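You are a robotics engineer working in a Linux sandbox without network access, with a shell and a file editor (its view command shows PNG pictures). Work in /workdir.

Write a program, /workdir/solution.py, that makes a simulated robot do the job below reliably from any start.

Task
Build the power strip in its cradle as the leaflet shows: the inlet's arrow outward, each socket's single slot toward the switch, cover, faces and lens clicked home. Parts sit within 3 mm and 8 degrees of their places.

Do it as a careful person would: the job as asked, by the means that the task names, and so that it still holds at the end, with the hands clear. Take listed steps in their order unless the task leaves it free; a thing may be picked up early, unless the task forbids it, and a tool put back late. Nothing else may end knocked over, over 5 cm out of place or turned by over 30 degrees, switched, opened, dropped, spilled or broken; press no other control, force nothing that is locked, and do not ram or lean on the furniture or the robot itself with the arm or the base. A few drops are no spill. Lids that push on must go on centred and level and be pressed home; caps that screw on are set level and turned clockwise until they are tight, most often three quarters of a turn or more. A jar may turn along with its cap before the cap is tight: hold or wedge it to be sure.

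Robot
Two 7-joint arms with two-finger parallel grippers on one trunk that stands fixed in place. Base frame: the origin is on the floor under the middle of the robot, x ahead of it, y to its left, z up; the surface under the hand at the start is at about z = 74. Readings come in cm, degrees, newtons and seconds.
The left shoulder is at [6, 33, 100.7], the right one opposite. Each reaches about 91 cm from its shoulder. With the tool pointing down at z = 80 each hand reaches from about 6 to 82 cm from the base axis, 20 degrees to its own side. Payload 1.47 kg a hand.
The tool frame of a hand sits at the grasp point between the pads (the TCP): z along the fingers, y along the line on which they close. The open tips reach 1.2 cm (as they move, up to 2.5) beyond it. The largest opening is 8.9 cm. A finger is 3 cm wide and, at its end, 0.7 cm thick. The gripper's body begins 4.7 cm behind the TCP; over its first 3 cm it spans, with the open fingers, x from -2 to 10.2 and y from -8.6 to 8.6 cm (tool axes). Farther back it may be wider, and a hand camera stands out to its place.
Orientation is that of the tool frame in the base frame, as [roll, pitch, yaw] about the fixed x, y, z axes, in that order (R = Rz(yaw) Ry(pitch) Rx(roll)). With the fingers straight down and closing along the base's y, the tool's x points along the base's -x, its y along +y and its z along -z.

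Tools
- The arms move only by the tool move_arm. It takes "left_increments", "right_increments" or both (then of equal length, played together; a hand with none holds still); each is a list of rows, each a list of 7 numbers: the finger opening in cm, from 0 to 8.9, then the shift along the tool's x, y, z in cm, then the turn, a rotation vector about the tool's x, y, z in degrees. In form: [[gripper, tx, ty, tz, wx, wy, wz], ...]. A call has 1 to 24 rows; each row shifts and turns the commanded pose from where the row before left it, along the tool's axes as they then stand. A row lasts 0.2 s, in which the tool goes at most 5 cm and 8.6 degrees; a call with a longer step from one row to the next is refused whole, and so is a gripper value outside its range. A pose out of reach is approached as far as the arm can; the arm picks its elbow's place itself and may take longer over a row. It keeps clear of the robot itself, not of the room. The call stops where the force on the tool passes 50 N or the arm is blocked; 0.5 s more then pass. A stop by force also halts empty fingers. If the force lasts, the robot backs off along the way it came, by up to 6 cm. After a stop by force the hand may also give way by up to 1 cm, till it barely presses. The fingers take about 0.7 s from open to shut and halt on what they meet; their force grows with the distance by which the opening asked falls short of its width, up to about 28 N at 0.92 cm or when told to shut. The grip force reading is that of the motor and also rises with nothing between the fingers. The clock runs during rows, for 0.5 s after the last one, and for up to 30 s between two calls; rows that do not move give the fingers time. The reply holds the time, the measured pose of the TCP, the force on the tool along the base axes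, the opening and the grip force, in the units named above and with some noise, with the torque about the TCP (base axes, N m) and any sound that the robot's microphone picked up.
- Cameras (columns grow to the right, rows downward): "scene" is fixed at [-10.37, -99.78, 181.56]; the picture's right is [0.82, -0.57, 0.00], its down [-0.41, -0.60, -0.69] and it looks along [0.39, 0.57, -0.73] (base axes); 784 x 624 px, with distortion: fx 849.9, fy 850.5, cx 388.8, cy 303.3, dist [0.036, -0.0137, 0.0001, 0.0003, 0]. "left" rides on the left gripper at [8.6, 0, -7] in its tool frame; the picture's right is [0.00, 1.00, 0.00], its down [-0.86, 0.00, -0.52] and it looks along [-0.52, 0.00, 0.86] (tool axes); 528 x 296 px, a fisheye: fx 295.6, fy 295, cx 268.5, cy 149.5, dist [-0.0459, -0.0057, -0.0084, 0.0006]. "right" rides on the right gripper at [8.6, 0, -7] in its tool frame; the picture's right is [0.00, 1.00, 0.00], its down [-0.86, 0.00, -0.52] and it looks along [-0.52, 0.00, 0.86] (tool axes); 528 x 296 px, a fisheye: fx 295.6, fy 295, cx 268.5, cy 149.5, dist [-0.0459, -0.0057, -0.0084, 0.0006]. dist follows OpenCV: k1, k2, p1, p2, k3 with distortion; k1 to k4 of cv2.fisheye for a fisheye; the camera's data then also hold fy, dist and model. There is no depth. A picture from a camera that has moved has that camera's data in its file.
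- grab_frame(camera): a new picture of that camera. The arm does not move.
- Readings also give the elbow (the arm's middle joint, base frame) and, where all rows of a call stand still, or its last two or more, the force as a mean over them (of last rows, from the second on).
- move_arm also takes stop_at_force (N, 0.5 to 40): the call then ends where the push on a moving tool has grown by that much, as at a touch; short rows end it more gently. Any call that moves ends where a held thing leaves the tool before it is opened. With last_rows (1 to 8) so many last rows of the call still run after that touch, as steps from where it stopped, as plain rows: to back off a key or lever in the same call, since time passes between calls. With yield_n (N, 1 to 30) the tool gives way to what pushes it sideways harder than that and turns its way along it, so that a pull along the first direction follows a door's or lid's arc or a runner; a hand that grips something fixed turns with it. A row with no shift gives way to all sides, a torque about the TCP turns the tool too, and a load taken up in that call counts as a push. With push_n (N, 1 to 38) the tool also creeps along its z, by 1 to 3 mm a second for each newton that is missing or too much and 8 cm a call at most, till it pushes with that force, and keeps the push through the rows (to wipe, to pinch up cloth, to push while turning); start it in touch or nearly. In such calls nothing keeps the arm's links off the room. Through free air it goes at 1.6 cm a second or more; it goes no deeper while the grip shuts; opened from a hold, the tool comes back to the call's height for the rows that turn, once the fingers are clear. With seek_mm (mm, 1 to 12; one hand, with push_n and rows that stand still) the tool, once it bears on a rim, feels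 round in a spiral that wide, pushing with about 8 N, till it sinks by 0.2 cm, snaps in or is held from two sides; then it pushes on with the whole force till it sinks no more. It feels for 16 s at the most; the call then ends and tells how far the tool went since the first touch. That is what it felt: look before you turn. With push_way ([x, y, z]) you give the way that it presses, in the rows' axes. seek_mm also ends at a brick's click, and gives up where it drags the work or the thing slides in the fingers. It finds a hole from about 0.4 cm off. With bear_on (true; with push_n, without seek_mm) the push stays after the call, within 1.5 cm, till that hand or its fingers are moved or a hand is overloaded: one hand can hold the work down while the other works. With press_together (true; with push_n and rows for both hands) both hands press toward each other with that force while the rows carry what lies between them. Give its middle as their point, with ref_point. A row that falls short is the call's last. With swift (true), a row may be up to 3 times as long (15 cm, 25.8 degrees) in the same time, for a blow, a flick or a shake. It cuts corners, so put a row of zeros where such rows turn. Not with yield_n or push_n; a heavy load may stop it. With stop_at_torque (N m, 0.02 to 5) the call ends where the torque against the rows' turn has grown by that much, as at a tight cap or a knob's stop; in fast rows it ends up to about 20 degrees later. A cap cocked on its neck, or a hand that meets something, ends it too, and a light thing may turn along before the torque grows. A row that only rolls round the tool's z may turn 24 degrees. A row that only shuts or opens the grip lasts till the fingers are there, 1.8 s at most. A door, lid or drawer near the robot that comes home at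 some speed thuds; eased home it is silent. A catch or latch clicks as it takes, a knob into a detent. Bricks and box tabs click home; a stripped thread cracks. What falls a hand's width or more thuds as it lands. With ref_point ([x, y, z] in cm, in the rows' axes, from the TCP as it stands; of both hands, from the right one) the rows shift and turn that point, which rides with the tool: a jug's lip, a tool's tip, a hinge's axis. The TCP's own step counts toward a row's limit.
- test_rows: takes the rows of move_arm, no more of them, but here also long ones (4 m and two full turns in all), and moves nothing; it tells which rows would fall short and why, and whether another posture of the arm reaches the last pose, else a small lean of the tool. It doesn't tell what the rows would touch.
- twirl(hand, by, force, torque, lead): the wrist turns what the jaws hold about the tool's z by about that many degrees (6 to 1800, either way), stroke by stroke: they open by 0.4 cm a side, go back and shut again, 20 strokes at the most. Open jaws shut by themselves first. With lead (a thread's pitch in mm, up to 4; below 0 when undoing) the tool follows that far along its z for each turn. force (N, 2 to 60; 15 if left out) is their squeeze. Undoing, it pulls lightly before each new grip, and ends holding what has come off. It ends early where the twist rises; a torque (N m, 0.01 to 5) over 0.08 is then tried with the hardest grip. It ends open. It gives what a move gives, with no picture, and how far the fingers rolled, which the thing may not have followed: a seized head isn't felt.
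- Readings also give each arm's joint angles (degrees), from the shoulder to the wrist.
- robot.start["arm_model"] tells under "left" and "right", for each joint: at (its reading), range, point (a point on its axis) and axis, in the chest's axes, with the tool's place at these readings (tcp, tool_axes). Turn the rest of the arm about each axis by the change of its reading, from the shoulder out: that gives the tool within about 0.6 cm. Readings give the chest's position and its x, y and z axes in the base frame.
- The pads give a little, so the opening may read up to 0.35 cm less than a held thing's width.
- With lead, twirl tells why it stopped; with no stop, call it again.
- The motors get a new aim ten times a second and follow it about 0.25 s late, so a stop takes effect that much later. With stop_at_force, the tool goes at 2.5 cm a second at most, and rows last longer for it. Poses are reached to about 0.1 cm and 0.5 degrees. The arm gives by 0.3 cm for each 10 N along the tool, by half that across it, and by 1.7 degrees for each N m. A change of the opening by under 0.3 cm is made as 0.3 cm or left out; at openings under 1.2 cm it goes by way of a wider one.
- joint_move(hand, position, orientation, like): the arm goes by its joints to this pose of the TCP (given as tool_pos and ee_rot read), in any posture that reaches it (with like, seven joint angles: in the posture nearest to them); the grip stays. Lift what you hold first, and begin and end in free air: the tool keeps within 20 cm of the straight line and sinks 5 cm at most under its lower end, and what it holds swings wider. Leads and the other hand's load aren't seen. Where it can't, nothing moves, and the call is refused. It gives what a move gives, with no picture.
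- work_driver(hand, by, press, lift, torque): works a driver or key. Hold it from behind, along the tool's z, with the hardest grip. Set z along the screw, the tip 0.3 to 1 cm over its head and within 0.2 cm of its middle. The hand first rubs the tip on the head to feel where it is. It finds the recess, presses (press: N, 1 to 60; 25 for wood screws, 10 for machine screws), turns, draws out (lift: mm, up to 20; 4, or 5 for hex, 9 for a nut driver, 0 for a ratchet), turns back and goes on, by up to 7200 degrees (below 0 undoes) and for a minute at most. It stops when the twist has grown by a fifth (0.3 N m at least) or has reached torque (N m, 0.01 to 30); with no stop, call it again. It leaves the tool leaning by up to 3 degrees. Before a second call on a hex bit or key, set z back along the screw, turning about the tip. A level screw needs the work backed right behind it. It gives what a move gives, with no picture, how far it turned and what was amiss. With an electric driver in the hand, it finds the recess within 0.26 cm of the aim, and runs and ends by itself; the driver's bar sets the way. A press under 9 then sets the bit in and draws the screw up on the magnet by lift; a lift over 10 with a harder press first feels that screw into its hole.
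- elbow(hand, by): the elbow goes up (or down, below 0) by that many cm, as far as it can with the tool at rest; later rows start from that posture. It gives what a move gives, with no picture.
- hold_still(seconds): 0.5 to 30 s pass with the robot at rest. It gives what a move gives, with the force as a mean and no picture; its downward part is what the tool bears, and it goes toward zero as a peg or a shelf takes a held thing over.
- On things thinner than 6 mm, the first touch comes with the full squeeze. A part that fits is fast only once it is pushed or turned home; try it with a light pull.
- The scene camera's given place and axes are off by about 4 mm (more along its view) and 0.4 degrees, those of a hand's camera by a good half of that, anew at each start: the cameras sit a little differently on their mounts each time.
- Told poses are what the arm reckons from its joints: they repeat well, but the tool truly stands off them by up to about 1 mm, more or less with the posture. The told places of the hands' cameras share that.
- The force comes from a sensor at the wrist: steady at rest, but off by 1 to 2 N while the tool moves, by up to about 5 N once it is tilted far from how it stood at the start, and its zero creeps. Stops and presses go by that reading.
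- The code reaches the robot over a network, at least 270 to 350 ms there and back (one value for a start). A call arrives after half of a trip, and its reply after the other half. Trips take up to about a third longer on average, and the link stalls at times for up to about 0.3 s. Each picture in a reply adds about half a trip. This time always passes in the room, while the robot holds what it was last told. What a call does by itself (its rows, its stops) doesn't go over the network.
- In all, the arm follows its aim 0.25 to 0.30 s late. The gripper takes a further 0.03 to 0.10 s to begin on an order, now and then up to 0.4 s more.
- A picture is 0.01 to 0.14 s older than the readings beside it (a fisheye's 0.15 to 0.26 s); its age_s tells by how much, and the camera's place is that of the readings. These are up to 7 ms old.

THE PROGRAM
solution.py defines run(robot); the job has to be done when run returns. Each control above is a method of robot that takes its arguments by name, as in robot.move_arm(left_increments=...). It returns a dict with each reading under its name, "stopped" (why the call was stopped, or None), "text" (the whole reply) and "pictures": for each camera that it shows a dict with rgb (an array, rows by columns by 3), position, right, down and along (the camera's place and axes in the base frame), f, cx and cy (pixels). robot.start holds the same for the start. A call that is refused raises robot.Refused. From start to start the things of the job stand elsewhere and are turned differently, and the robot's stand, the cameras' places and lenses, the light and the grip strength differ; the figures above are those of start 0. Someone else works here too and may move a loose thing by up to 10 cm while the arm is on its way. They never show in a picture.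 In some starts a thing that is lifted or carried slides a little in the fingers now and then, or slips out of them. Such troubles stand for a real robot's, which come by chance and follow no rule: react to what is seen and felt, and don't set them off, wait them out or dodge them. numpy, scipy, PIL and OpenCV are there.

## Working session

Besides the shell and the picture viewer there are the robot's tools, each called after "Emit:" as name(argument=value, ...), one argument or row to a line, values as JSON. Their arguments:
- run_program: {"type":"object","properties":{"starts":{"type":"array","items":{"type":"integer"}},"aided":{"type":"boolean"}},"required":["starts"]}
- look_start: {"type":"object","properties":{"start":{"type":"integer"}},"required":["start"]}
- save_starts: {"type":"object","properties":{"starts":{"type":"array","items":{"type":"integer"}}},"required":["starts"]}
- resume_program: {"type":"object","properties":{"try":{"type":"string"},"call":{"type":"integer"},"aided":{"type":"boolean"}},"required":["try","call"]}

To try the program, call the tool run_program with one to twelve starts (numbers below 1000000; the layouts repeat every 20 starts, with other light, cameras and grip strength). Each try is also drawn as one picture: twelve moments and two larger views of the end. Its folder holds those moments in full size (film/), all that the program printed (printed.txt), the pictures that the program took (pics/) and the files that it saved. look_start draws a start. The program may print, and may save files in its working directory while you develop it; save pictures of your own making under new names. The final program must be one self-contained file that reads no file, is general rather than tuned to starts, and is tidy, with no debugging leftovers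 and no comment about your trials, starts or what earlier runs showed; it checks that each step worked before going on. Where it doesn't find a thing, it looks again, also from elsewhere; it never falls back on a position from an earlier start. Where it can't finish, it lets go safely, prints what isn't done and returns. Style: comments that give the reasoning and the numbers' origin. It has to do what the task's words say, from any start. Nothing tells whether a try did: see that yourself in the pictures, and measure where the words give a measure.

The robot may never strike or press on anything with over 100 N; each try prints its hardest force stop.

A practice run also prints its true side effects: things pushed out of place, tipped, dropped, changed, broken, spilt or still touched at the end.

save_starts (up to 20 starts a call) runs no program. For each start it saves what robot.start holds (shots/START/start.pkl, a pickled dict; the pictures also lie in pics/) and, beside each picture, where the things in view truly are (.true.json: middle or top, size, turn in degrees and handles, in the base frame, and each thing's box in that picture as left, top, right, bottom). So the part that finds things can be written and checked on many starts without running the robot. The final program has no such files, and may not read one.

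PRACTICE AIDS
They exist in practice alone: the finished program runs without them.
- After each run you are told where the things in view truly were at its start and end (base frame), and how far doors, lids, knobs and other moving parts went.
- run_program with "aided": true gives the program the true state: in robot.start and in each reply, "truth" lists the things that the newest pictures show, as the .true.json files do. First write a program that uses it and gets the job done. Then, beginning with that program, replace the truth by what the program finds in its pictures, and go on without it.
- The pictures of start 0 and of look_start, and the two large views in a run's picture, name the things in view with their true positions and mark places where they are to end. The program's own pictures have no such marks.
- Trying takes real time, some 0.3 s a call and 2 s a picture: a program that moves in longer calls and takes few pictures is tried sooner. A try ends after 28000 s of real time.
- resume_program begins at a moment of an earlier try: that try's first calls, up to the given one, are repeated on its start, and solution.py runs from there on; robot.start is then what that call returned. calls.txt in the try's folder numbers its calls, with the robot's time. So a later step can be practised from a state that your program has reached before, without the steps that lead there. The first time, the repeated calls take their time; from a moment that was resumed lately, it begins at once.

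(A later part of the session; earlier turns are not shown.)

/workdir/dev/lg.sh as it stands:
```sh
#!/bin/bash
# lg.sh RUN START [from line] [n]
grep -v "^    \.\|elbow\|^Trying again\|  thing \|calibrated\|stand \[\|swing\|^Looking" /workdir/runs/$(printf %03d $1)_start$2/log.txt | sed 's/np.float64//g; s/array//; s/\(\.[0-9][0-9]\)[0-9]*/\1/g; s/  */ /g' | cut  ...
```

Emit:
run_program(
  starts=[8,9,10,11,12,13,14,15,16,17,18,19],
  aided=true,
)

```text
start 8: the program ran to its end; ended at 1905 s after 713 calls; force stops 0; side effects: none; picture: runs/036_start8/film.png
truly, at the start (base frame, cm): lower shell middle [29.0, -9.6, 74.9], turned -92.0 degrees; contact rail middle [35.2, -46.6, 75.2], turned -1.0 degrees; contact rail middle [35.2, -50.4, 75.2], turned -1.0 degrees; mains inlet middle [65.5, 9.1, 75.5], turned -160.0 degrees; rocker switch middle [35.3, -10.3, 76.2], turned 77.0 degrees; sleeved resistor middle [25.3, 9.4, 74.5], turned -120.0 degrees; contact block middle [53.4, 41.6, 75.0], turned -7.0 degrees; safety shutter middle [50.6, 16.9, 74.6], turned -174.0 degrees; contact block middle [65.6, 26.3, 75.0], turned 0.0 degrees; safety shutter middle [57.7, 17.1, 74.6], turned 96.0 degrees; contact block middle [56.6, 29.7, 75.0], turned -125.0 degrees; safety shutter middle [36.0, 27.9, 74.6], turned 31.0 degrees; contact block middle [71.1, 15.1, 75.0], turned -38.0 degrees; safety shutter middle [52.3, 7.7, 74.6], turned 39.0 degrees; strip cover middle [54.0, -11.9, 75.5], turned -93.0 degrees; socket face middle [33.4, -34.2, 74.7], turned -133.0 degrees
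truly, at the end (base frame, cm): lower shell middle [41.8, -8.4, 75.7], turned -90.0 degrees; contact rail middle [43.7, -13.4, 75.9], turned 90.0 degrees; contact rail middle [40.0, -13.5, 75.9], turned -90.0 degrees; mains inlet middle [41.9, 5.7, 76.6], turned -90.0 degrees; rocker switch middle [41.9, 1.7, 77.3], turned 90.0 degrees; sleeved resistor middle [41.8, -1.7, 76.4], turned -90.0 degrees; contact block middle [41.9, -21.5, 76.1], turned 90.0 degrees; safety shutter middle [41.9, -21.4, 77.5], turned -90.0 degrees; contact block middle [41.8, -16.3, 76.1], turned 90.0 degrees; safety shutter middle [41.8, -16.3, 77.5], turned 90.0 degrees; contact block middle [41.9, -11.1, 76.1], turned -90.0 degrees; safety shutter middle [41.8, -11.1, 77.5], turned 90.0 degrees; contact block middle [41.9, -5.9, 76.1], turned -90.0 degrees; safety shutter middle [41.9, -5.9, 77.5], turned 90.0 degrees; strip cover middle [41.8, -8.4, 77.5], turned -90.0 degrees; socket face middle [33.4, -34.2, 74.7], turned -133.0 degrees
real 2789 cpu 443 steps 15 []

start 9: the program ran to its end; ended at 1629 s after 623 calls; force stops 0; side effects: none; picture: runs/036_start9/film.png
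truly, at the start (base frame, cm): lower shell middle [36.5, -21.0, 74.9], turned -92.0 degrees; contact rail middle [48.8, -55.6, 75.2], turned -7.0 degrees; contact rail middle [48.3, -59.3, 75.2], turned -7.0 degrees; mains inlet middle [34.7, 21.7, 75.5], turned 15.0 degrees; rocker switch middle [43.5, 15.8, 76.2], turned -90.0 degrees; sleeved resistor middle [44.3, 8.4, 74.5], turned 101.0 degrees; contact block middle [30.3, 5.0, 75.0], turned 26.0 degrees; safety shutter middle [59.7, 21.4, 74.6], turned 47.0 degrees; contact block middle [52.7, 4.0, 75.0], turned -169.0 degrees; safety shutter middle [57.9, 5.4, 74.6], turned -60.0 degrees; contact block middle [33.9, 0.0, 75.0], turned 14.0 degrees; safety shutter middle [53.3, 9.5, 74.6], turned 8.0 degrees; contact block middle [34.1, 14.8, 75.0], turned -154.0 degrees; safety shutter middle [66.5, 27.4, 74.6], turned -79.0 degrees; strip cover middle [59.8, -15.9, 75.5], turned -92.0 degrees; socket face middle [62.2, -39.7, 74.7], turned 13.0 degrees
truly, at the end (base frame, cm): lower shell middle [46.8, -18.5, 75.7], turned -90.0 degrees; contact rail middle [44.9, -23.5, 75.9], turned -90.0 degrees; contact rail middle [48.7, -23.5, 75.9], turned 90.0 degrees; mains inlet middle [46.9, -4.2, 76.6], turned -90.0 degrees; rocker switch middle [46.9, -8.2, 77.3], turned -90.0 degrees; sleeved resistor middle [46.8, -11.7, 76.4], turned 90.0 degrees; contact block middle [46.9, -31.5, 76.1], turned 90.0 degrees; safety shutter middle [46.8, -15.9, 77.5], turned 90.0 degrees; contact block middle [46.8, -21.1, 76.1], turned -90.0 degrees; safety shutter middle [46.9, -31.5, 77.5], turned 90.0 degrees; contact block middle [46.9, -26.2, 76.1], turned 90.0 degrees; safety shutter middle [46.9, -26.2,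 77.5], turned 90.0 degrees; contact block middle [46.8, -15.9, 76.1], turned -90.0 degrees; safety shutter middle [46.8, -21.1, 77.5], turned -90.0 degrees; strip cover middle [46.8, -18.5, 77.5], turned -90.0 degrees; socket face middle [62.2, -39.7, 74.7], turned 13.0 degrees
real 2472 cpu 353 steps 15 []

start 10: the program ran to its end; ended at 2112 s after 778 calls; force stops 1, the hardest at 50 N; side effects: none; picture: runs/036_start10/film.png
truly, at the start (base frame, cm): lower shell middle [41.6, -4.6, 74.9], turned 95.0 degrees; contact rail middle [47.9, -43.4, 75.2], turned -28.0 degrees; contact rail middle [46.1, -46.8, 75.2], turned -28.0 degrees; mains inlet middle [41.6, 18.9, 75.5], turned 32.0 degrees; rocker switch middle [74.2, 28.8, 76.2], turned -110.0 degrees; sleeved resistor middle [77.4, 19.7, 74.5], turned -66.0 degrees; contact block middle [52.9, 42.0, 75.0], turned 92.0 degrees; safety shutter middle [61.9, 29.3, 74.6], turned 20.0 degrees; contact block middle [67.3, 41.6, 75.0], turned 150.0 degrees; safety shutter middle [68.8, 20.1, 74.6], turned -79.0 degrees; contact block middle [45.5, 26.9, 75.0], turned 174.0 degrees; safety shutter middle [56.6, 27.5, 74.6], turned 148.0 degrees; contact block middle [52.3, 21.2, 75.0], turned -45.0 degrees; safety shutter middle [70.1, 6.0, 74.6], turned -166.0 degrees; strip cover middle [62.4, 2.0, 75.5], turned -93.0 degrees; socket face middle [33.0, -13.9, 74.7], turned -109.0 degrees
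truly, at the end (base frame, cm): lower shell middle [51.8, -3.4, 75.7], turned -90.0 degrees; contact rail middle [49.9, -8.4, 75.9], turned 90.0 degrees; contact rail middle [53.8, -8.5, 75.9], turned -90.0 degrees; mains inlet middle [51.9, 10.8, 76.6], turned -90.0 degrees; rocker switch middle [51.9, 6.7, 77.3], turned -90.0 degrees; sleeved resistor middle [51.9, 3.4, 76.4], turned -91.0 degrees; contact block middle [51.8, -11.2, 76.1], turned 90.0 degrees; safety shutter middle [51.8, -6.0, 77.5], turned 90.0 degrees; contact block middle [51.8, -6.0, 76.1], turned 90.0 degrees; safety shutter middle [51.8, -16.4, 77.5], turned -90.0 degrees; contact block middle [51.8, -16.4, 76.1], turned -90.0 degrees; safety shutter middle [51.8, -11.2, 77.5], turned 90.0 degrees; contact block middle [51.8, -0.8, 76.1], turned -90.0 degrees; safety shutter middle [51.8, -0.8, 77.5], turned -90.0 degrees; strip cover middle [51.8, -3.4, 77.5], turned -90.0 degrees; socket face middle [33.0, -13.9, 74.7], turned -109.0 degrees
real 3094 cpu 591 steps 15 []

start 11: the program ran to its end; ended at 1635 s after 639 calls; force stops 0; side effects: none; picture: runs/036_start11/film.png
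truly, at the start (base frame, cm): lower shell middle [37.0, -0.3, 74.9], turned 84.0 degrees; contact rail middle [56.2, -41.0, 75.2], turned 2.0 degrees; contact rail middle [56.3, -44.8, 75.2], turned 2.0 degrees; mains inlet middle [47.6, 40.0, 75.5], turned 18.0 degrees; rocker switch middle [42.6, 44.8, 76.2], turned 55.0 degrees; sleeved resistor middle [70.9, 7.9, 74.5], turned -65.0 degrees; contact block middle [38.5, 35.6, 75.0], turned 54.0 degrees; safety shutter middle [45.5, 28.7, 74.6], turned -173.0 degrees; contact block middle [62.9, 27.8, 75.0], turned 31.0 degrees; safety shutter middle [81.1, 20.5, 74.6], turned 90.0 degrees; contact block middle [53.8, 33.7, 75.0], turned 92.0 degrees; safety shutter middle [59.1, 36.4, 74.6], turned -30.0 degrees; contact block middle [47.0, 18.5, 75.0], turned 67.0 degrees; safety shutter middle [54.8, 23.6, 74.6], turned 92.0 degrees; strip cover middle [63.5, -4.5, 75.5], turned -91.0 degrees; socket face middle [54.3, -31.0, 74.7], turned 3.0 degrees
truly, at the end (base frame, cm): lower shell middle [51.8, -3.4, 75.7], turned -90.0 degrees; contact rail middle [53.7, -8.4, 75.9], turned 90.0 degrees; contact rail middle [49.9, -8.4, 75.9], turned 90.0 degrees; mains inlet middle [51.8, 10.8, 76.6], turned -90.0 degrees; rocker switch middle [51.8, 6.8, 77.3], turned 90.0 degrees; sleeved resistor middle [51.8, 3.4, 76.4], turned 90.0 degrees; contact block middle [51.8, -11.2, 76.1], turned 90.0 degrees; safety shutter middle [51.8, -11.2, 77.5], turned 90.0 degrees; contact block middle [51.8, -16.4, 76.1], turned 90.0 degrees; safety shutter middle [51.8, -0.8, 77.5], turned 90.0 degrees; contact block middle [51.8, -6.0, 76.1], turned 90.0 degrees; safety shutter middle [51.8, -16.5, 77.5], turned -90.0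 degrees; contact block middle [51.8, -0.8, 76.1], turned 90.0 degrees; safety shutter middle [51.8, -6.0, 77.5], turned 91.0 degrees; strip cover middle [51.8, -3.4, 77.5], turned -90.0 degrees; socket face middle [54.3, -31.0, 74.7], turned 3.0 degrees
real 2520 cpu 378 steps 15 []

start 12: the program ran to its end; ended at 1256 s after 499 calls; force stops 0; side effects: none; picture: runs/036_start12/film.png
truly, at the start (base frame, cm): lower shell middle [38.0, -1.9, 74.9], turned -99.0 degrees; contact rail middle [62.5, -41.3, 75.2], turned -23.0 degrees; contact rail middle [61.1, -44.8, 75.2], turned -23.0 degrees; mains inlet middle [66.8, 15.6, 75.5], turned 26.0 degrees; rocker switch middle [57.2, 22.5, 76.2], turned -131.0 degrees; sleeved resistor middle [36.9, 24.0, 74.5], turned -23.0 degrees; contact block middle [69.3, 28.4, 75.0], turned -179.0 degrees; safety shutter middle [41.2, 17.7, 74.6], turned -149.0 degrees; contact block middle [45.0, 23.5, 75.0], turned 117.0 degrees; safety shutter middle [59.5, 28.2, 74.6], turned 149.0 degrees; contact block middle [52.5, 50.8, 75.0], turned 85.0 degrees; safety shutter middle [39.0, 32.7, 74.6], turned 115.0 degrees; contact block middle [56.5, 36.8, 75.0], turned -50.0 degrees; safety shutter middle [56.6, 44.1, 74.6], turned 38.0 degrees; strip cover middle [66.1, -7.3, 75.5], turned -74.0 degrees; socket face middle [34.4, -23.1, 74.7], turned -9.0 degrees
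truly, at the end (base frame, cm): lower shell middle [51.8, -3.4, 75.7], turned -90.0 degrees; contact rail middle [49.9, -8.4, 75.9], turned -90.0 degrees; contact rail middle [53.8, -8.4, 75.9], turned -90.0 degrees; rocker switch middle [51.9, 6.7, 77.3], turned -90.0 degrees; sleeved resistor middle [51.9, 3.3, 76.4], turned -90.0 degrees; contact block middle [51.8, -16.4, 76.1], turned -90.0 degrees; safety shutter middle [51.9, -16.4, 77.5], turned -90.0 degrees; contact block middle [51.8, -6.0, 76.1], turned 90.0 degrees; safety shutter middle [51.8, -11.3, 77.5], turned 90.0 degrees; contact block middle [51.8, -0.8, 76.1], turned 90.0 degrees; safety shutter middle [51.8, -0.8, 77.5], turned 90.0 degrees; contact block middle [51.8, -11.3, 76.1], turned -90.0 degrees; safety shutter middle [51.8, -6.0, 77.5], turned 90.0 degrees; strip cover middle [51.8, -3.4, 77.5], turned -90.0 degrees; socket face middle [34.4, -23.1, 74.7], turned -9.0 degrees; socket face middle [39.0, -30.1, 74.7], turned 171.0 degrees
real 1996 cpu 274 steps 15 []

start 13: the program ran to its end; ended at 2982 s after 1187 calls; force stops 1, the hardest at 50 N; side effects: none; picture: runs/036_start13/film.png
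truly, at the start (base frame, cm): lower shell middle [31.7, -17.5, 74.9], turned -91.0 degrees; contact rail middle [49.6, -52.9, 75.2], turned -8.0 degrees; contact rail middle [49.1, -56.7, 75.2], turned -8.0 degrees; mains inlet middle [42.9, 19.3, 75.5], turned 166.0 degrees; rocker switch middle [50.3, 23.9, 76.2], turned -39.0 degrees; sleeved resistor middle [64.1, 19.6, 74.5], turned 121.0 degrees; contact block middle [32.0, 13.7, 75.0], turned 159.0 degrees; safety shutter middle [28.5, 7.5, 74.6], turned -56.0 degrees; contact block middle [39.4, 12.4, 75.0], turned -9.0 degrees; safety shutter middle [45.1, 35.2, 74.6], turned 173.0 degrees; contact block middle [30.5, 32.4, 75.0], turned 59.0 degrees; safety shutter middle [61.7, 29.6, 74.6], turned 36.0 degrees; contact block middle [34.3, 23.6, 75.0], turned -97.0 degrees; safety shutter middle [35.2, 5.3, 74.6], turned 86.0 degrees; strip cover middle [61.2, -21.0, 75.5], turned 75.0 degrees; socket face middle [34.9, -39.6, 74.7], turned -76.0 degrees
truly, at the end (base frame, cm): lower shell middle [46.8, -13.5, 75.7], turned -90.0 degrees; contact rail middle [44.9, -21.5, 76.4], turned 90.0 degrees; contact rail middle [48.7, -18.5, 75.9], turned 90.0 degrees; mains inlet middle [46.8, 0.7, 76.6], turned -90.0 degrees; rocker switch middle [46.8, -3.3, 77.3], turned -90.0 degrees; sleeved resistor middle [46.8, -6.7, 76.4], turned 90.0 degrees; contact block middle [46.8, -10.9, 76.1], turned 90.0 degrees; safety shutter middle [46.8, -26.5, 77.5], turned 90.0 degrees; contact block middle [46.8, -16.1, 76.1], turned -90.0 degrees; safety shutter middle [46.8, -16.1, 77.5], turned 90.0 degrees; contact block middle [46.8, -26.4, 76.1], turned 90.0 degrees; safety shutter middle [46.8, -10.9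, 77.5], turned 90.0 degrees; contact block middle [46.8, -21.2, 76.1], turned -90.0 degrees; safety shutter middle [46.8, -21.2, 77.5], turned -91.0 degrees; strip cover middle [36.1, -11.9, 75.5], turned -89.0 degrees; socket face middle [34.9, -39.6, 74.7], turned -76.0 degrees
real 3956 cpu 597 steps 14 []

start 14: the program ran to its end; ended at 1450 s after 584 calls; force stops 0; side effects: none; picture: runs/036_start14/film.png
truly, at the start (base frame, cm): lower shell middle [32.2, -6.2, 74.9], turned -80.0 degrees; contact rail middle [56.3, -51.0, 75.2], turned 11.0 degrees; contact rail middle [57.0, -54.7, 75.2], turned 11.0 degrees; mains inlet middle [36.7, 14.7, 75.5], turned -169.0 degrees; rocker switch middle [29.8, 13.9, 76.2], turned 85.0 degrees; sleeved resistor middle [40.6, 27.6, 74.5], turned -19.0 degrees; contact block middle [63.1, 11.3, 75.0], turned -18.0 degrees; safety shutter middle [36.7, 21.4, 74.6], turned 16.0 degrees; contact block middle [57.7, 11.8, 75.0], turned 89.0 degrees; safety shutter middle [48.7, 41.0, 74.6], turned -125.0 degrees; contact block middle [39.7, 35.6, 75.0], turned -27.0 degrees; safety shutter middle [48.2, 18.4, 74.6], turned 86.0 degrees; contact block middle [52.6, 15.7, 75.0], turned -93.0 degrees; safety shutter middle [68.4, 24.1, 74.6], turned -91.0 degrees; strip cover middle [58.5, -17.0, 75.5], turned 89.0 degrees; socket face middle [33.6, -33.5, 74.7], turned 123.0 degrees
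truly, at the end (base frame, cm): lower shell middle [46.8, -8.5, 75.7], turned -90.0 degrees; contact rail middle [48.7, -13.5, 75.9], turned 90.0 degrees; contact rail middle [44.9, -13.5, 75.9], turned -90.0 degrees; mains inlet middle [46.8, 5.7, 76.6], turned -90.0 degrees; rocker switch middle [46.8, 1.7, 77.3], turned 90.0 degrees; sleeved resistor middle [46.8, -1.7, 76.4], turned -90.0 degrees; contact block middle [46.8, -5.8, 76.1], turned -90.0 degrees; safety shutter middle [46.8, -16.2, 77.5], turned 90.0 degrees; contact block middle [46.8, -16.3, 76.1], turned 90.0 degrees; safety shutter middle [46.9, -21.5, 77.5], turned -90.0 degrees; contact block middle [46.9, -21.5, 76.1], turned -90.0 degrees; safety shutter middle [46.7, -5.8, 77.5], turned 90.0 degrees; contact block middle [46.8, -11.0, 76.1], turned -90.0 degrees; safety shutter middle [46.8, -11.0, 77.5], turned -90.0 degrees; strip cover middle [46.8, -8.5, 77.5], turned -90.0 degrees; socket face middle [33.6, -33.5, 74.7], turned 123.0 degrees
real 2149 cpu 280 steps 15 []

start 15: the program ran to its end; ended at 1554 s after 594 calls; force stops 0; side effects: none; picture: runs/036_start15/film.png
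truly, at the start (base frame, cm): lower shell middle [27.8, -3.8, 74.9], turned 70.0 degrees; contact rail middle [40.2, -41.8, 75.2], turned 1.0 degrees; contact rail middle [40.3, -45.6, 75.2], turned 1.0 degrees; mains inlet middle [31.6, 19.6, 75.5], turned 53.0 degrees; rocker switch middle [42.4, 35.2, 76.2], turned -101.0 degrees; sleeved resistor middle [50.6, 20.4, 74.5], turned -154.0 degrees; contact block middle [26.5, 36.4, 75.0], turned -72.0 degrees; safety shutter middle [48.1, 7.6, 74.6], turned 15.0 degrees; contact block middle [54.9, 34.3, 75.0], turned -148.0 degrees; safety shutter middle [55.6, 22.9, 74.6], turned 155.0 degrees; contact block middle [34.8, 33.1, 75.0], turned 166.0 degrees; safety shutter middle [67.5, 25.6, 74.6], turned -153.0 degrees; contact block middle [42.9, 23.8, 75.0], turned -146.0 degrees; safety shutter middle [32.9, 37.1, 74.6], turned 84.0 degrees; strip cover middle [57.6, -1.6, 75.5], turned -105.0 degrees; socket face middle [41.4, -52.5, 74.7], turned -96.0 degrees
truly, at the end (base frame, cm): lower shell middle [41.8, -3.4, 75.7], turned -90.0 degrees; contact rail middle [43.7, -8.4, 75.9], turned -90.0 degrees; contact rail middle [39.9, -8.4, 75.9], turned -90.0 degrees; mains inlet middle [41.8, 10.8, 76.6], turned -90.0 degrees; rocker switch middle [41.9, 6.8, 77.3], turned -90.0 degrees; sleeved resistor middle [41.8, 3.3, 76.4], turned -90.0 degrees; contact block middle [41.8, -0.8, 76.1], turned -90.0 degrees; safety shutter middle [41.8, -0.8, 77.5], turned 90.0 degrees; contact block middle [41.8, -11.2, 76.1], turned -90.0 degrees; safety shutter middle [41.8, -16.5, 77.5], turned 90.0 degrees; contact block middle [41.8, -6.0, 76.1], turned 90.0 degrees; safety shutter middle [41.8, -6.0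, 77.5], turned -90.0 degrees; contact block middle [41.8, -16.4, 76.1], turned -90.0 degrees; safety shutter middle [41.8, -11.2, 77.5], turned 90.0 degrees; strip cover middle [41.8, -3.4, 77.5], turned -90.0 degrees; socket face middle [41.4, -52.5, 74.7], turned -96.0 degrees
real 2452 cpu 357 steps 15 []

start 16: the program ran to its end; ended at 3119 s after 1015 calls; force stops 0; side effects: none; picture: runs/036_start16/film.png
truly, at the start (base frame, cm): lower shell middle [40.7, -20.8, 74.9], turned -87.0 degrees; contact rail middle [52.9, -46.0, 75.2], turned -4.0 degrees; contact rail middle [52.6, -49.8, 75.2], turned -4.0 degrees; mains inlet middle [33.7, -26.9, 75.5], turned -147.0 degrees; rocker switch middle [60.7, 4.2, 76.2], turned -108.0 degrees; sleeved resistor middle [82.5, 12.5, 74.5], turned 65.0 degrees; contact block middle [70.4, 3.0, 75.0], turned 163.0 degrees; safety shutter middle [34.3, -3.8, 74.6], turned -98.0 degrees; contact block middle [46.8, 13.4, 75.0], turned -144.0 degrees; safety shutter middle [75.5, 13.0, 74.6], turned 160.0 degrees; contact block middle [47.1, 19.7, 75.0], turned -113.0 degrees; safety shutter middle [61.6, 19.9, 74.6], turned 33.0 degrees; contact block middle [48.9, 32.2, 75.0], turned 133.0 degrees; safety shutter middle [54.7, 25.7, 74.6], turned -86.0 degrees; strip cover middle [61.0, -19.8, 75.5], turned -93.0 degrees; socket face middle [59.9, -58.8, 74.7], turned 130.0 degrees
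truly, at the end (base frame, cm): lower shell middle [53.6, -18.3, 76.3], turned -86.0 degrees; contact rail middle [52.0, -23.4, 76.2], turned -86.0 degrees; contact rail middle [40.0, 4.0, 74.9], turned 90.0 degrees; mains inlet middle [33.7, -26.9, 75.5], turned -147.0 degrees; rocker switch middle [60.7, 4.2, 76.2], turned -108.0 degrees; sleeved resistor middle [82.5, 12.5, 74.5], turned 65.0 degrees; contact block middle [70.4, 3.0, 75.0], turned 163.0 degrees; safety shutter middle [34.3, -3.8, 74.6], turned -98.0 degrees; contact block middle [46.8, 13.4, 75.0], turned -144.0 degrees; safety shutter middle [75.5, 13.0, 74.6], turned 160.0 degrees; contact block middle [47.1, 19.7, 75.0], turned -113.0 degrees; safety shutter middle [61.6, 19.9, 74.6], turned 33.0 degrees; contact block middle [48.9, 32.2, 75.0], turned 133.0 degrees; safety shutter middle [54.7, 25.7, 74.6], turned -86.0 degrees; strip cover middle [61.1, -19.8, 75.5], turned -93.0 degrees; socket face middle [59.9, -58.8, 74.7], turned 130.0 degrees
real 3732 cpu 861 steps 2 []

start 17: the program ran to its end; ended at 2142 s after 794 calls; force stops 0; side effects: none; picture: runs/036_start17/film.png
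truly, at the start (base frame, cm): lower shell middle [33.5, -15.1, 74.9], turned 100.0 degrees; contact rail middle [54.6, -55.6, 75.2], turned 35.0 degrees; contact rail middle [56.8, -58.7, 75.2], turned 35.0 degrees; mains inlet middle [47.0, 18.2, 75.5], turned 140.0 degrees; rocker switch middle [40.2, 26.1, 76.2], turned -43.0 degrees; sleeved resistor middle [61.3, 16.8, 74.5], turned -177.0 degrees; contact block middle [60.3, 23.5, 75.0], turned 148.0 degrees; safety shutter middle [51.5, 16.6, 74.6], turned 16.0 degrees; contact block middle [70.6, 26.2, 75.0], turned -65.0 degrees; safety shutter middle [53.1, 21.2, 74.6], turned -153.0 degrees; contact block middle [30.4, 9.6, 75.0], turned 98.0 degrees; safety shutter middle [72.4, 18.4, 74.6], turned -174.0 degrees; contact block middle [73.4, 1.1, 75.0], turned 40.0 degrees; safety shutter middle [39.6, 13.4, 74.6], turned -30.0 degrees; strip cover middle [59.6, -14.4, 75.5], turned -84.0 degrees; socket face middle [32.8, -37.9, 74.7], turned -153.0 degrees
truly, at the end (base frame, cm): lower shell middle [46.8, -13.4, 75.7], turned -90.0 degrees; contact rail middle [48.7, -18.4, 75.9], turned -90.0 degrees; contact rail middle [44.9, -18.4, 75.9], turned -90.0 degrees; mains inlet middle [46.9, 0.8, 76.6], turned -90.0 degrees; rocker switch middle [46.9, -3.1, 77.3], turned 90.0 degrees; sleeved resistor middle [46.8, -6.6, 76.4], turned -90.0 degrees; contact block middle [46.8, -16.0, 76.1], turned 90.0 degrees; safety shutter middle [46.8, -26.5, 77.5], turned 90.0 degrees; contact block middle [46.8, -21.2, 76.1], turned -90.0 degrees; safety shutter middle [46.8, -16.0, 77.5], turned -90.0 degrees; contact block middle [46.8, -26.4, 76.1], turned 90.0 degrees; safety shutter middle [46.8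, -10.8, 77.5], turned 89.0 degrees; contact block middle [46.8, -10.8, 76.1], turned 90.0 degrees; safety shutter middle [46.9, -21.3, 77.5], turned 90.0 degrees; strip cover middle [46.8, -13.4, 77.5], turned -90.0 degrees; socket face middle [32.8, -37.9, 74.7], turned -153.0 degrees
real 3057 cpu 542 steps 15 []

start 18: the program ran to its end; ended at 1745 s after 685 calls; force stops 0; side effects: none; picture: runs/036_start18/film.png
truly, at the start (base frame, cm): lower shell middle [37.3, -2.4, 74.9], turned -92.0 degrees; contact rail middle [41.5, -42.7, 75.2], turned 5.0 degrees; contact rail middle [41.9, -46.5, 75.2], turned 5.0 degrees; mains inlet middle [70.6, 24.6, 75.5], turned -14.0 degrees; rocker switch middle [28.7, -2.1, 76.2], turned -31.0 degrees; sleeved resistor middle [61.8, 28.3, 74.5], turned -39.0 degrees; contact block middle [59.0, 22.1, 75.0], turned -165.0 degrees; safety shutter middle [52.0, 47.2, 74.6], turned 8.0 degrees; contact block middle [69.8, 40.7, 75.0], turned -55.0 degrees; safety shutter middle [51.8, 34.4, 74.6], turned 53.0 degrees; contact block middle [44.8, 28.4, 75.0], turned -135.0 degrees; safety shutter middle [50.5, 19.4, 74.6], turned 91.0 degrees; contact block middle [40.1, 37.8, 75.0], turned 179.0 degrees; safety shutter middle [40.9, 22.8, 74.6], turned 165.0 degrees; strip cover middle [57.9, 0.0, 75.5], turned -85.0 degrees; socket face middle [57.8, -27.9, 74.7], turned -4.0 degrees
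truly, at the end (base frame, cm): lower shell middle [46.8, -3.4, 75.7], turned -90.0 degrees; contact rail middle [48.7, -8.4, 75.9], turned 90.0 degrees; contact rail middle [44.9, -8.4, 75.9], turned 90.0 degrees; mains inlet middle [46.8, 10.8, 76.6], turned -90.0 degrees; rocker switch middle [46.8, 6.8, 77.3], turned -90.0 degrees; sleeved resistor middle [46.8, 3.3, 76.4], turned -90.0 degrees; contact block middle [46.8, -0.8, 76.1], turned -90.0 degrees; safety shutter middle [46.8, -11.2, 77.5], turned -90.0 degrees; contact block middle [46.8, -6.0, 76.1], turned -90.0 degrees; safety shutter middle [46.9, -6.0, 77.5], turned 90.0 degrees; contact block middle [46.9, -11.2, 76.1], turned -90.0 degrees; safety shutter middle [46.8, -0.8, 77.5], turned 90.0 degrees; contact block middle [46.8, -16.4, 76.1], turned -90.0 degrees; safety shutter middle [46.8, -16.4, 77.5], turned 90.0 degrees; strip cover middle [46.8, -3.4, 77.5], turned -90.0 degrees; socket face middle [57.8, -27.9, 74.7], turned -4.0 degrees
real 2532 cpu 371 steps 15 []

start 19: the program ran to its end; ended at 3216 s after 1041 calls; force stops 0; side effects: none; picture: runs/036_start19/film.png
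truly, at the start (base frame, cm): lower shell middle [37.2, -20.2, 74.9], turned 100.0 degrees; contact rail middle [55.7, -53.4, 75.2], turned -6.0 degrees; contact rail middle [55.3, -57.1, 75.2], turned -6.0 degrees; mains inlet middle [43.3, 9.2, 75.5], turned 154.0 degrees; rocker switch middle [42.7, 22.0, 76.2], turned 127.0 degrees; sleeved resistor middle [67.5, 6.8, 74.5], turned 148.0 degrees; contact block middle [84.0, 17.0, 75.0], turned -178.0 degrees; safety shutter middle [40.1, -0.7, 74.6], turned 135.0 degrees; contact block middle [39.9, 37.4, 75.0], turned -27.0 degrees; safety shutter middle [72.8, -5.5, 74.6], turned 3.0 degrees; contact block middle [71.5, 1.5, 75.0], turned 175.0 degrees; safety shutter middle [54.9, 27.6, 74.6], turned 129.0 degrees; contact block middle [63.2, 18.2, 75.0], turned -96.0 degrees; safety shutter middle [73.5, 15.2, 74.6], turned -140.0 degrees; strip cover middle [62.8, -12.9, 75.5], turned -91.0 degrees; socket face middle [56.5, -36.6, 74.7], turned 1.0 degrees
truly, at the end (base frame, cm): lower shell middle [49.5, -14.1, 75.9], turned -116.0 degrees; contact rail middle [55.7, -53.4, 75.2], turned -6.0 degrees; contact rail middle [55.3, -57.1, 75.2], turned -6.0 degrees; mains inlet middle [43.3, 9.2, 75.5], turned 154.0 degrees; rocker switch middle [42.7, 22.0, 76.2], turned 127.0 degrees; sleeved resistor middle [67.5, 6.8, 74.5], turned 148.0 degrees; contact block middle [84.0, 17.0, 75.0], turned -178.0 degrees; safety shutter middle [40.1, -0.7, 74.6], turned 135.0 degrees; contact block middle [39.9, 37.4, 75.0], turned -27.0 degrees; safety shutter middle [72.8, -5.5, 74.6], turned 3.0 degrees; contact block middle [71.5, 1.5, 75.0], turned 175.0 degrees; safety shutter middle [54.9, 27.6,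 74.6], turned 129.0 degrees; contact block middle [63.2, 18.2, 75.0], turned -96.0 degrees; safety shutter middle [73.5, 15.2, 74.6], turned -140.0 degrees; strip cover middle [62.8, -12.9, 75.5], turned -91.0 degrees; socket face middle [56.5, -36.6, 74.7], turned 1.0 degrees
real 4069 cpu 1125 steps 0 []
```

```bash
cd /workdir; cp final_v1.py solution.py; for s in 8 9 10 11 12 13 14 15 16 17 18 19; do echo "== $s"; dev/lg.sh 36 $s 1 9999 | grep "DROPPED\|TROUBLE\|stray\|Stopped\|PLAN toppled" | grep -v "slipped out" | cut -c1-70 | head -24; done
```

```text
== 8
[82] DROPPED shell 1 [41.98 -8.36 80.8 ]
[85] TROUBLE the shell is not home 
[106] stray (([ 54.03, -11.86, 75.59]), (0.48), (1583.19), [(0.77)])
[130] stray (([40.11, -7.74, 76.51]), (0.28), (3126.94), [(0.72)])
[155] DROPPED rail 4 [ 40.07 -13.54 81.02]
[158] TROUBLE the rail is not home 
[178] stray (([ 27.66, -14.04, 74.97]), (18.65), (722.52), [(0.68)])
[178] PLAN toppled rail set down right [ 27.66 -14.04 74.89] yaw 84.9 
[184] TROUBLE the toppled rail is not between the fingers 
[185] PLAN toppled rail set down right [ 27.59 -14.07 74.89] yaw 84.92
[191] TROUBLE the toppled rail is not between the fingers 
[192] PLAN toppled rail set down right [ 27.63 -14.07 74.89] yaw -94.9
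[198] TROUBLE the toppled rail is not between the fingers 
[199] PLAN toppled rail set down right [ 27.66 -14.04 74.89] yaw -95.0
[205] TROUBLE the toppled rail is not between the fingers 
[206] PLAN toppled rail set down right [ 27.64 -14.07 74.89] yaw 84.88
[212] TROUBLE the toppled rail is not between the fingers 
[213] PLAN toppled rail set down right [ 27.58 -14.05 74.89] yaw 84.94
[219] TROUBLE the toppled rail is not between the fingers 
[220] PLAN toppled rail set down right [ 27.64 -14.07 74.89] yaw -95.3
[258] stray (([32.05, -0.04, 74.96]), (0.83), (895.07), [(0.77)])
[284] DROPPED rail 3 [ 43.77 -13.38 80.99]
[287] TROUBLE the rail is not home 
[303] stray (([ 42.68, -26.29, 75.74]), (87.11), (827.73), [(0.76)])
== 9
[72] DROPPED shell 4 [ 46.84 -18.44 80.89]
[75] TROUBLE the shell is not home 
[93] stray (([ 37.6 , -20.72, 74.92]), (0.26), (2978.43), [(0.69)])
[116] DROPPED rail 4 [ 44.97 -23.39 81.05]
[119] TROUBLE the rail is not home 
[140] stray (([ 48.26, -32.8 , 76.06]), (75.69), (793.96), [(0.75)])
[140] PLAN toppled rail set down right [ 48.26 -32.8 76.06] yaw 64.49 
[174] stray (([ 32.06, -12.03, 74.14]), (88.91), (764.57), [(0.74)])
[174] PLAN toppled rail hand over right [ 32.06 -12.03 74.23] yaw 109.
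[211] DROPPED rail 2 [ 48.74 -23.46 81.09]
[214] TROUBLE the rail is not home 
[238] stray (([ 50.41, -27.71, 75.74]), (77.24), (771.15), [(0.72)])
[238] PLAN toppled rail set down right [ 50.41 -27.71 75.74] yaw 57.4 
[273] stray (([ 36.04, -16.13, 74.23]), (87.61), (829.92), [(0.76)])
[273] PLAN toppled rail hand over right [ 36.04 -16.13 74.23] yaw -77.
[301] stray (([ 35.89, -15.49, 74.28]), (86.63), (816.33), [(0.75)])
[301] PLAN toppled rail hand over right [ 35.89 -15.49 74.23] yaw -77.
[450] TROUBLE the shutter is not between the fingers 
[586] DROPPED cover 2 [ 46.84 -18.45 80.98]
[589] TROUBLE the cover is not home 
[606] stray (([ 59.49, -16.07, 75.53]), (0.02), (1878.44), [(0.86)])
== 10
[81] DROPPED shell 3 [51.81 -3.42 80.98]
[84] TROUBLE the shell is not home 
[110] stray None
[209] stray None
[227] stray None
[227] TROUBLE no shell was found 
[252] stray (([50. , -4.26, 76.27]), (158.98), (741.98), [(0.69)])
[270] TROUBLE no hand can get at the shell 
[297] stray (([50.14, -3.64, 75.64]), (5.93), (1869.48), [(0.56)])
[312] TROUBLE the fingers shut to 0.6 cm on the socket face 
[313] TROUBLE no hand can get at the shell 
[334] stray (([48.4 , -0.61, 76. ]), (6.04), (3148.78), [(0.72)])
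[366] DROPPED rail 0 [50. -8.36 81.18]
[369] TROUBLE the rail is not home 
[394] stray (([50.31, -9.77, 76.08]), (86.39), (703.34), [(0.71)])
[394] PLAN toppled rail set down right [50.31 -9.77 76.08] yaw 74.9 le
[409] PLAN toppled rail hand over right [40. 0. 74.22] yaw -105.1 lean
[449] DROPPED rail 4 [53.84 -8.36 81.08]
[452] TROUBLE the rail is not home 
[468] stray (([ 58.8 , -16.31, 74.15]), (87.74), (716.42), [(0.69)])
[468] PLAN toppled rail hand over left [ 58.8 -16.31 74.22] yaw -102.7
[488] TROUBLE the rail is not between the fingers 
[514] stray (([40.01, -0.08, 74.19]), (86.19), (871.79), [(0.78)])
[514] PLAN toppled rail hand over right [40.01 -0.08 74.22] yaw 89.53 
== 11
[77] TROUBLE the shell is not between the fingers 
[88] DROPPED shell 1 [51.78 -3.34 80.94]
[91] TROUBLE the shell is not home 
[117] stray (([51.06, -2.75, 76.23]), (0.80), (2300.30), [(0.60)])
[141] DROPPED rail 4 [49.88 -8.32 80.99]
[148] TROUBLE the right hand was stopped: the arm fell short 
[170] stray (([ 72.92, -61.02, 77.85]), (153.81), (348.74), [(0.62)])
[170] PLAN toppled rail set down right [ 72.92 -61.02 77.85] yaw 179.9
[184] stray (([ 81.62, -64.86, 75.46]), (170.48), (218.23), [(0.59)])
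[184] PLAN toppled rail set down right [ 81.62 -64.86 75.46] yaw 0.41 
[197] PLAN toppled rail hand over right [40. 0. 74.86] yaw 90.41 lean 
[223] stray (([ 39.48, -12.19, 74.79]), (0.88), (698.94), [(0.67)])
[248] DROPPED rail 2 [53.77 -8.36 80.77]
[251] TROUBLE the rail is not home 
[266] stray (([ 55.8 , -15.28, 75.77]), (97.00), (780.70), [(0.75)])
[266] PLAN toppled rail set down right [ 55.8 -15.28 75.77] yaw -68.76
[278] PLAN toppled rail hand over right [40. 0. 74.21] yaw 111.24 lean
[512] DROPPED cover 2 [51.75 -3.33 80.96]
[515] TROUBLE the cover is not home 
[537] stray (([67.99, -4.67, 75.8 ]), (162.74), (656.09), [(0.53)])
[537] PLAN toppled cover hand over right [67.99 -4.67 75.8 ] yaw 79.52
[581] stray (([40.21, -0.17, 76.76]), (90.42), (972.71), [(0.64)])
[581] PLAN toppled cover hand over right [40.23 -0.16 76.81] yaw -90.5
[619] stray (([36.08, 23.99, 75.56]), (0.11), (1836.60), [(0.82)])
== 12
[80] DROPPED shell 3 [51.81 -3.33 80.82]
[83] TROUBLE the shell is not home 
[105] stray (([44.75, -2.32, 75.37]), (7.62), (3314.20), [(0.72)])
[129] DROPPED rail 0 [49.77 -8.53 81.14]
[132] TROUBLE the rail is not home 
[157] stray (([50.25, -9.39, 76.83]), (3.47), (770.13), [(0.70)])
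[184] DROPPED rail 4 [53.74 -8.46 81.2 ]
[187] TROUBLE the rail is not home 
[204] stray (([ 58.94, -16.16, 75.32]), (13.18), (931.30), [(0.79)])
[204] PLAN toppled rail set down right [ 58.94 -16.16 75.32] yaw 67.33
[239] stray (([39.99, 0.02, 74.85]), (0.75), (794.11), [(0.72)])
[459] DROPPED cover 2 [51.83 -3.31 81.11]
[462] TROUBLE the cover is not home 
[479] stray (([61.13, -6. , 75.93]), (8.01), (1624.29), [(0.77)])
== 13
[69] TROUBLE the shell is not between the fingers 
[99] stray (([ 36. , -12.97, 74.99]), (0.29), (3040.58), [(0.70)])
[128] stray (([ 35.97, -13.01, 74.98]), (0.20), (2992.35), [(0.69)])
[152] DROPPED rail 1 [ 44.93 -18.4 81.05]
[155] TROUBLE the rail is not home 
[180] stray (([ 44.9 , -21.28, 76.01]), (84.66), (778.35), [(0.77)])
[180] PLAN toppled rail set down right [ 44.9 -21.28 76.01] yaw 73.44 
[215] stray (([ 43.81, -21.94, 76.02]), (82.10), (845.84), [(0.76)])
[215] PLAN toppled rail hand over right [ 43.81 -21.94 76.02] yaw 47.1
[270] TROUBLE the rail is not home 
[295] stray (([ 44.94, -19.64, 76.26]), (3.00), (705.06), [(0.68)])
[329] DROPPED rail 3 [ 48.73 -18.35 80.96]
[332] TROUBLE the rail is not home 
[352] stray (([ 50.18, -24.23, 75.86]), (73.20), (799.67), [(0.72)])
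[352] PLAN toppled rail set down right [ 50.18 -24.23 75.86] yaw 64.25
[393] stray (([55.98, 8.01, 74.29]), (88.44), (799.82), [(0.74)])
[393] PLAN toppled rail hand over right [55.98 8.01 74.23] yaw -71.17 
[644] DROPPED cover 3 [ 46.78 -13.49 81.01]
[647] TROUBLE the cover is not home 
[674] stray (([ 48.98, -14.31, 78.95]), (26.47), (1427.10), [(0.74)])
[728] TROUBLE the cover does not go into its place 
[757] stray (([ 36.01, -12.04, 75.53]), (0.14), (1834.04), [(0.85)])
[813] TROUBLE the cover does not go into its place 
[840] stray (([ 36.02, -11.99, 75.56]), (0.13), (1897.70), [(0.87)])
== 14
[80] DROPPED shell 2 [46.91 -8.41 80.92]
[83] TROUBLE the shell is not home 
[106] stray (([37.03, -7.02, 74.96]), (0.12), (2773.63), [(0.67)])
[133] DROPPED rail 1 [ 44.95 -13.37 81.08]
[136] TROUBLE the rail is not home 
[156] stray (([ 39.83, -14.17, 74.15]), (93.57), (776.17), [(0.75)])
[156] PLAN toppled rail hand over right [ 39.83 -14.17 74.22] yaw -88.
[200] DROPPED rail 3 [ 48.75 -13.4 81.07]
[203] TROUBLE the rail is not home 
[224] stray (([ 51.08, -19.14, 75.84]), (87.09), (842.24), [(0.77)])
[224] PLAN toppled rail hand over right [ 51.08 -19.14 75.84] yaw 66.6
[531] DROPPED cover 3 [46.91 -8.43 80.99]
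[534] TROUBLE the cover is not home 
[568] stray (([ 49.51, -10.1 , 78.63]), (18.17), (1181.08), [(0.66)])
== 15
[84] DROPPED shell 3 [41.75 -3.4 80.98]
[87] TROUBLE the shell is not home 
[112] stray (([39.02, -3.66, 75.87]), (7.37), (1958.73), [(0.57)])
[118] TROUBLE no hand can get at the shell 
[145] stray (([39. , -3.67, 75.91]), (5.67), (2972.18), [(0.72)])
[174] DROPPED rail 4 [40.03 -8.46 81.01]
[181] TROUBLE the rail is not home 
[203] stray (([27.98, -9.35, 74.87]), (0.29), (798.60), [(0.71)])
[227] DROPPED rail 2 [43.82 -8.43 81.1 ]
[230] TROUBLE the rail is not home 
[255] stray (([ 43.58, -11.74, 76.12]), (88.79), (720.17), [(0.70)])
[255] PLAN toppled rail set down right [ 43.58 -11.74 76.12] yaw 104.7
[268] PLAN toppled rail hand over right [28. 0. 74.23] yaw 104.76 lean
[274] TROUBLE the toppled rail is not between the fingers 
[275] PLAN toppled rail hand over right [27.94 -0.03 74.23] yaw 104.74
[298] stray (([32.49, -6.29, 74.23]), (88.78), (811.61), [(0.75)])
[298] PLAN toppled rail hand over right [32.49 -6.29 74.23] yaw -75.18
[554] DROPPED cover 3 [41.89 -3.39 81.06]
[557] TROUBLE the cover is not home 
[576] stray (([53.06, -2.59, 75.57]), (0.44), (1751.99), [(0.83)])
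== 16
[69] TROUBLE the shell is not between the fingers 
[79] DROPPED shell 2 [ 51.81 -18.41 80.82]
[82] TROUBLE the shell is not home 
[101] stray (([ 45.37, -24.14, 75.45]), (10.40), (3814.77), [(0.79)])
[132] DROPPED rail 1 [ 50.02 -23.41 81.03]
[135] TROUBLE the rail is not home 
[156] stray (([ 50.61, -26.04, 76.28]), (67.77), (902.47), [(0.78)])
[156] PLAN toppled rail set down right [ 50.61 -26.04 76.28] yaw 75.5 
[193] stray (([40.12, 0.2 , 74.21]), (88.04), (816.13), [(0.75)])
[193] PLAN toppled rail hand over left [40.12 0.2 74.21] yaw -104.58 l
[232] DROPPED rail 1 [ 53.72 -23.38 81.04]
[235] TROUBLE the rail is not home 
[257] stray (([ 53.01, -26.52, 76.05]), (85.50), (824.50), [(0.79)])
[257] PLAN toppled rail hand over left [ 53.01 -26.52 76.05] yaw -93.2
[277] TROUBLE the fingers met something beside the rail 
[303] stray (([40.09, 4.2 , 74.63]), (2.50), (759.61), [(0.70)])
[326] stray (([40.07, 4.15, 74.73]), (0.86), (892.57), [(0.77)])
[350] stray (([40.04, 4.09, 74.66]), (0.95), (876.50), [(0.76)])
[378] stray (([40.06, 4.11, 74.71]), (1.65), (845.46), [(0.75)])
[400] stray (([40.05, 4.1 , 74.73]), (0.94), (883.14), [(0.76)])
[422] stray (([40.05, 4.13, 74.69]), (1.32), (861.43), [(0.76)])
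[424] TROUBLE the rail could not be fitted 
[447] stray (([40.04, 4.12, 74.75]), (1.37), (869.94), [(0.76)])
[471] stray (([40.05, 4.11, 74.69]), (1.04), (866.31), [(0.76)])
== 17
[73] DROPPED shell 2 [ 46.84 -13.41 81.01]
[76] TROUBLE the shell is not home 
[103] stray (([ 44.6 , -13.58, 76.25]), (9.25), (1466.46), [(0.50)])
[205] stray (([ 44.79, -13.03, 76.09]), (1.59), (1201.75), [(0.48)])
[222] stray (([ 44.67, -13.74, 76.76]), (4.56), (957.35), [(0.44)])
[222] TROUBLE no shell was found 
[255] stray (([ 44.62, -13.53, 75.98]), (4.71), (1825.47), [(0.56)])
[259] TROUBLE the shell is not between the fingers 
[266] TROUBLE the socket face is not between the fingers 
[272] TROUBLE the socket face is not between the fingers 
[291] TROUBLE no hand can get at the shell 
[315] stray (([42.11, 11.55, 75.56]), (12.79), (2633.09), [(0.66)])
[341] DROPPED rail 4 [ 44.97 -18.56 81.13]
[344] TROUBLE the rail is not home 
[360] stray (([ 45.53, -32.2 , 75.64]), (88.41), (780.69), [(0.75)])
[360] PLAN toppled rail hand over right [ 45.53 -32.2 75.64] yaw -111.
[404] DROPPED rail 1 [ 48.68 -18.5 80.99]
[407] TROUBLE the rail is not home 
[436] stray (([ 48.67, -25.6 , 76.51]), (4.34), (671.85), [(0.70)])
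[745] DROPPED cover 3 [ 46.93 -13.41 81.11]
[748] TROUBLE the cover is not home 
[775] stray (([ 34.9 , -11.55, 75.56]), (0.30), (1552.72), [(0.81)])
== 18
[82] DROPPED shell 2 [46.84 -3.33 80.89]
[85] TROUBLE the shell is not home 
[108] stray (([37.64, -2.31, 74.91]), (0.12), (2946.37), [(0.69)])
[150] stray (([ 41.12, -31.4 , 74.7 ]), (1.17), (865.49), [(0.76)])
[174] DROPPED rail 3 [48.73 -8.48 80.97]
[177] TROUBLE the rail is not home 
[203] stray None
[306] stray (([43.46, 56.23, 81.41]), (55.59), (2.57), [(0.04)])
[326] stray (([48.35, -9.18, 76.76]), (94.98), (392.98), [(0.56)])
[326] PLAN toppled rail hand over right [48.35 -9.18 76.76] yaw -65.45
[330] TROUBLE the toppled rail is not between the fingers 
[338] TROUBLE no hand can get at the toppled rail 
[365] stray (([ 49.05, -10.8 , 76.53]), (88.16), (605.19), [(0.65)])
[365] PLAN toppled rail set down right [ 49.05 -10.8 76.53] yaw 114.63
[381] PLAN toppled rail hand over right [32. 4. 74.24] yaw 114.63 lean
[397] TROUBLE the rail is not between the fingers 
[424] stray (([35.98, 11.9 , 74.16]), (92.95), (811.88), [(0.77)])
[424] PLAN toppled rail hand over right [35.98 11.9 74.24] yaw -89.76 
[645] DROPPED cover 3 [46.93 -3.29 81.03]
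[648] TROUBLE the cover is not home 
[667] stray (([55.75, -0.38, 75.46]), (0.15), (1676.29), [(0.80)])
== 19
[73] DROPPED shell 3 [ 51.8 -13.43 80.92]
[76] TROUBLE the shell is not home 
[98] stray (([ 49.54, -14.23, 76.97]), (19.63), (1393.63), [(0.48)])
[190] stray None
[204] stray None
[204] TROUBLE no shell was found 
[224] stray None
[320] stray None
[337] stray None
[337] TROUBLE no shell was found 
[365] stray None
[459] stray None
[476] stray None
[476] TROUBLE no shell was found 
[504] stray None
[599] stray None
[616] stray None
[616] TROUBLE no shell was found 
[642] stray None
[739] stray None
[756] stray None
[756] TROUBLE no shell was found 
[784] stray None
[878] stray None
```

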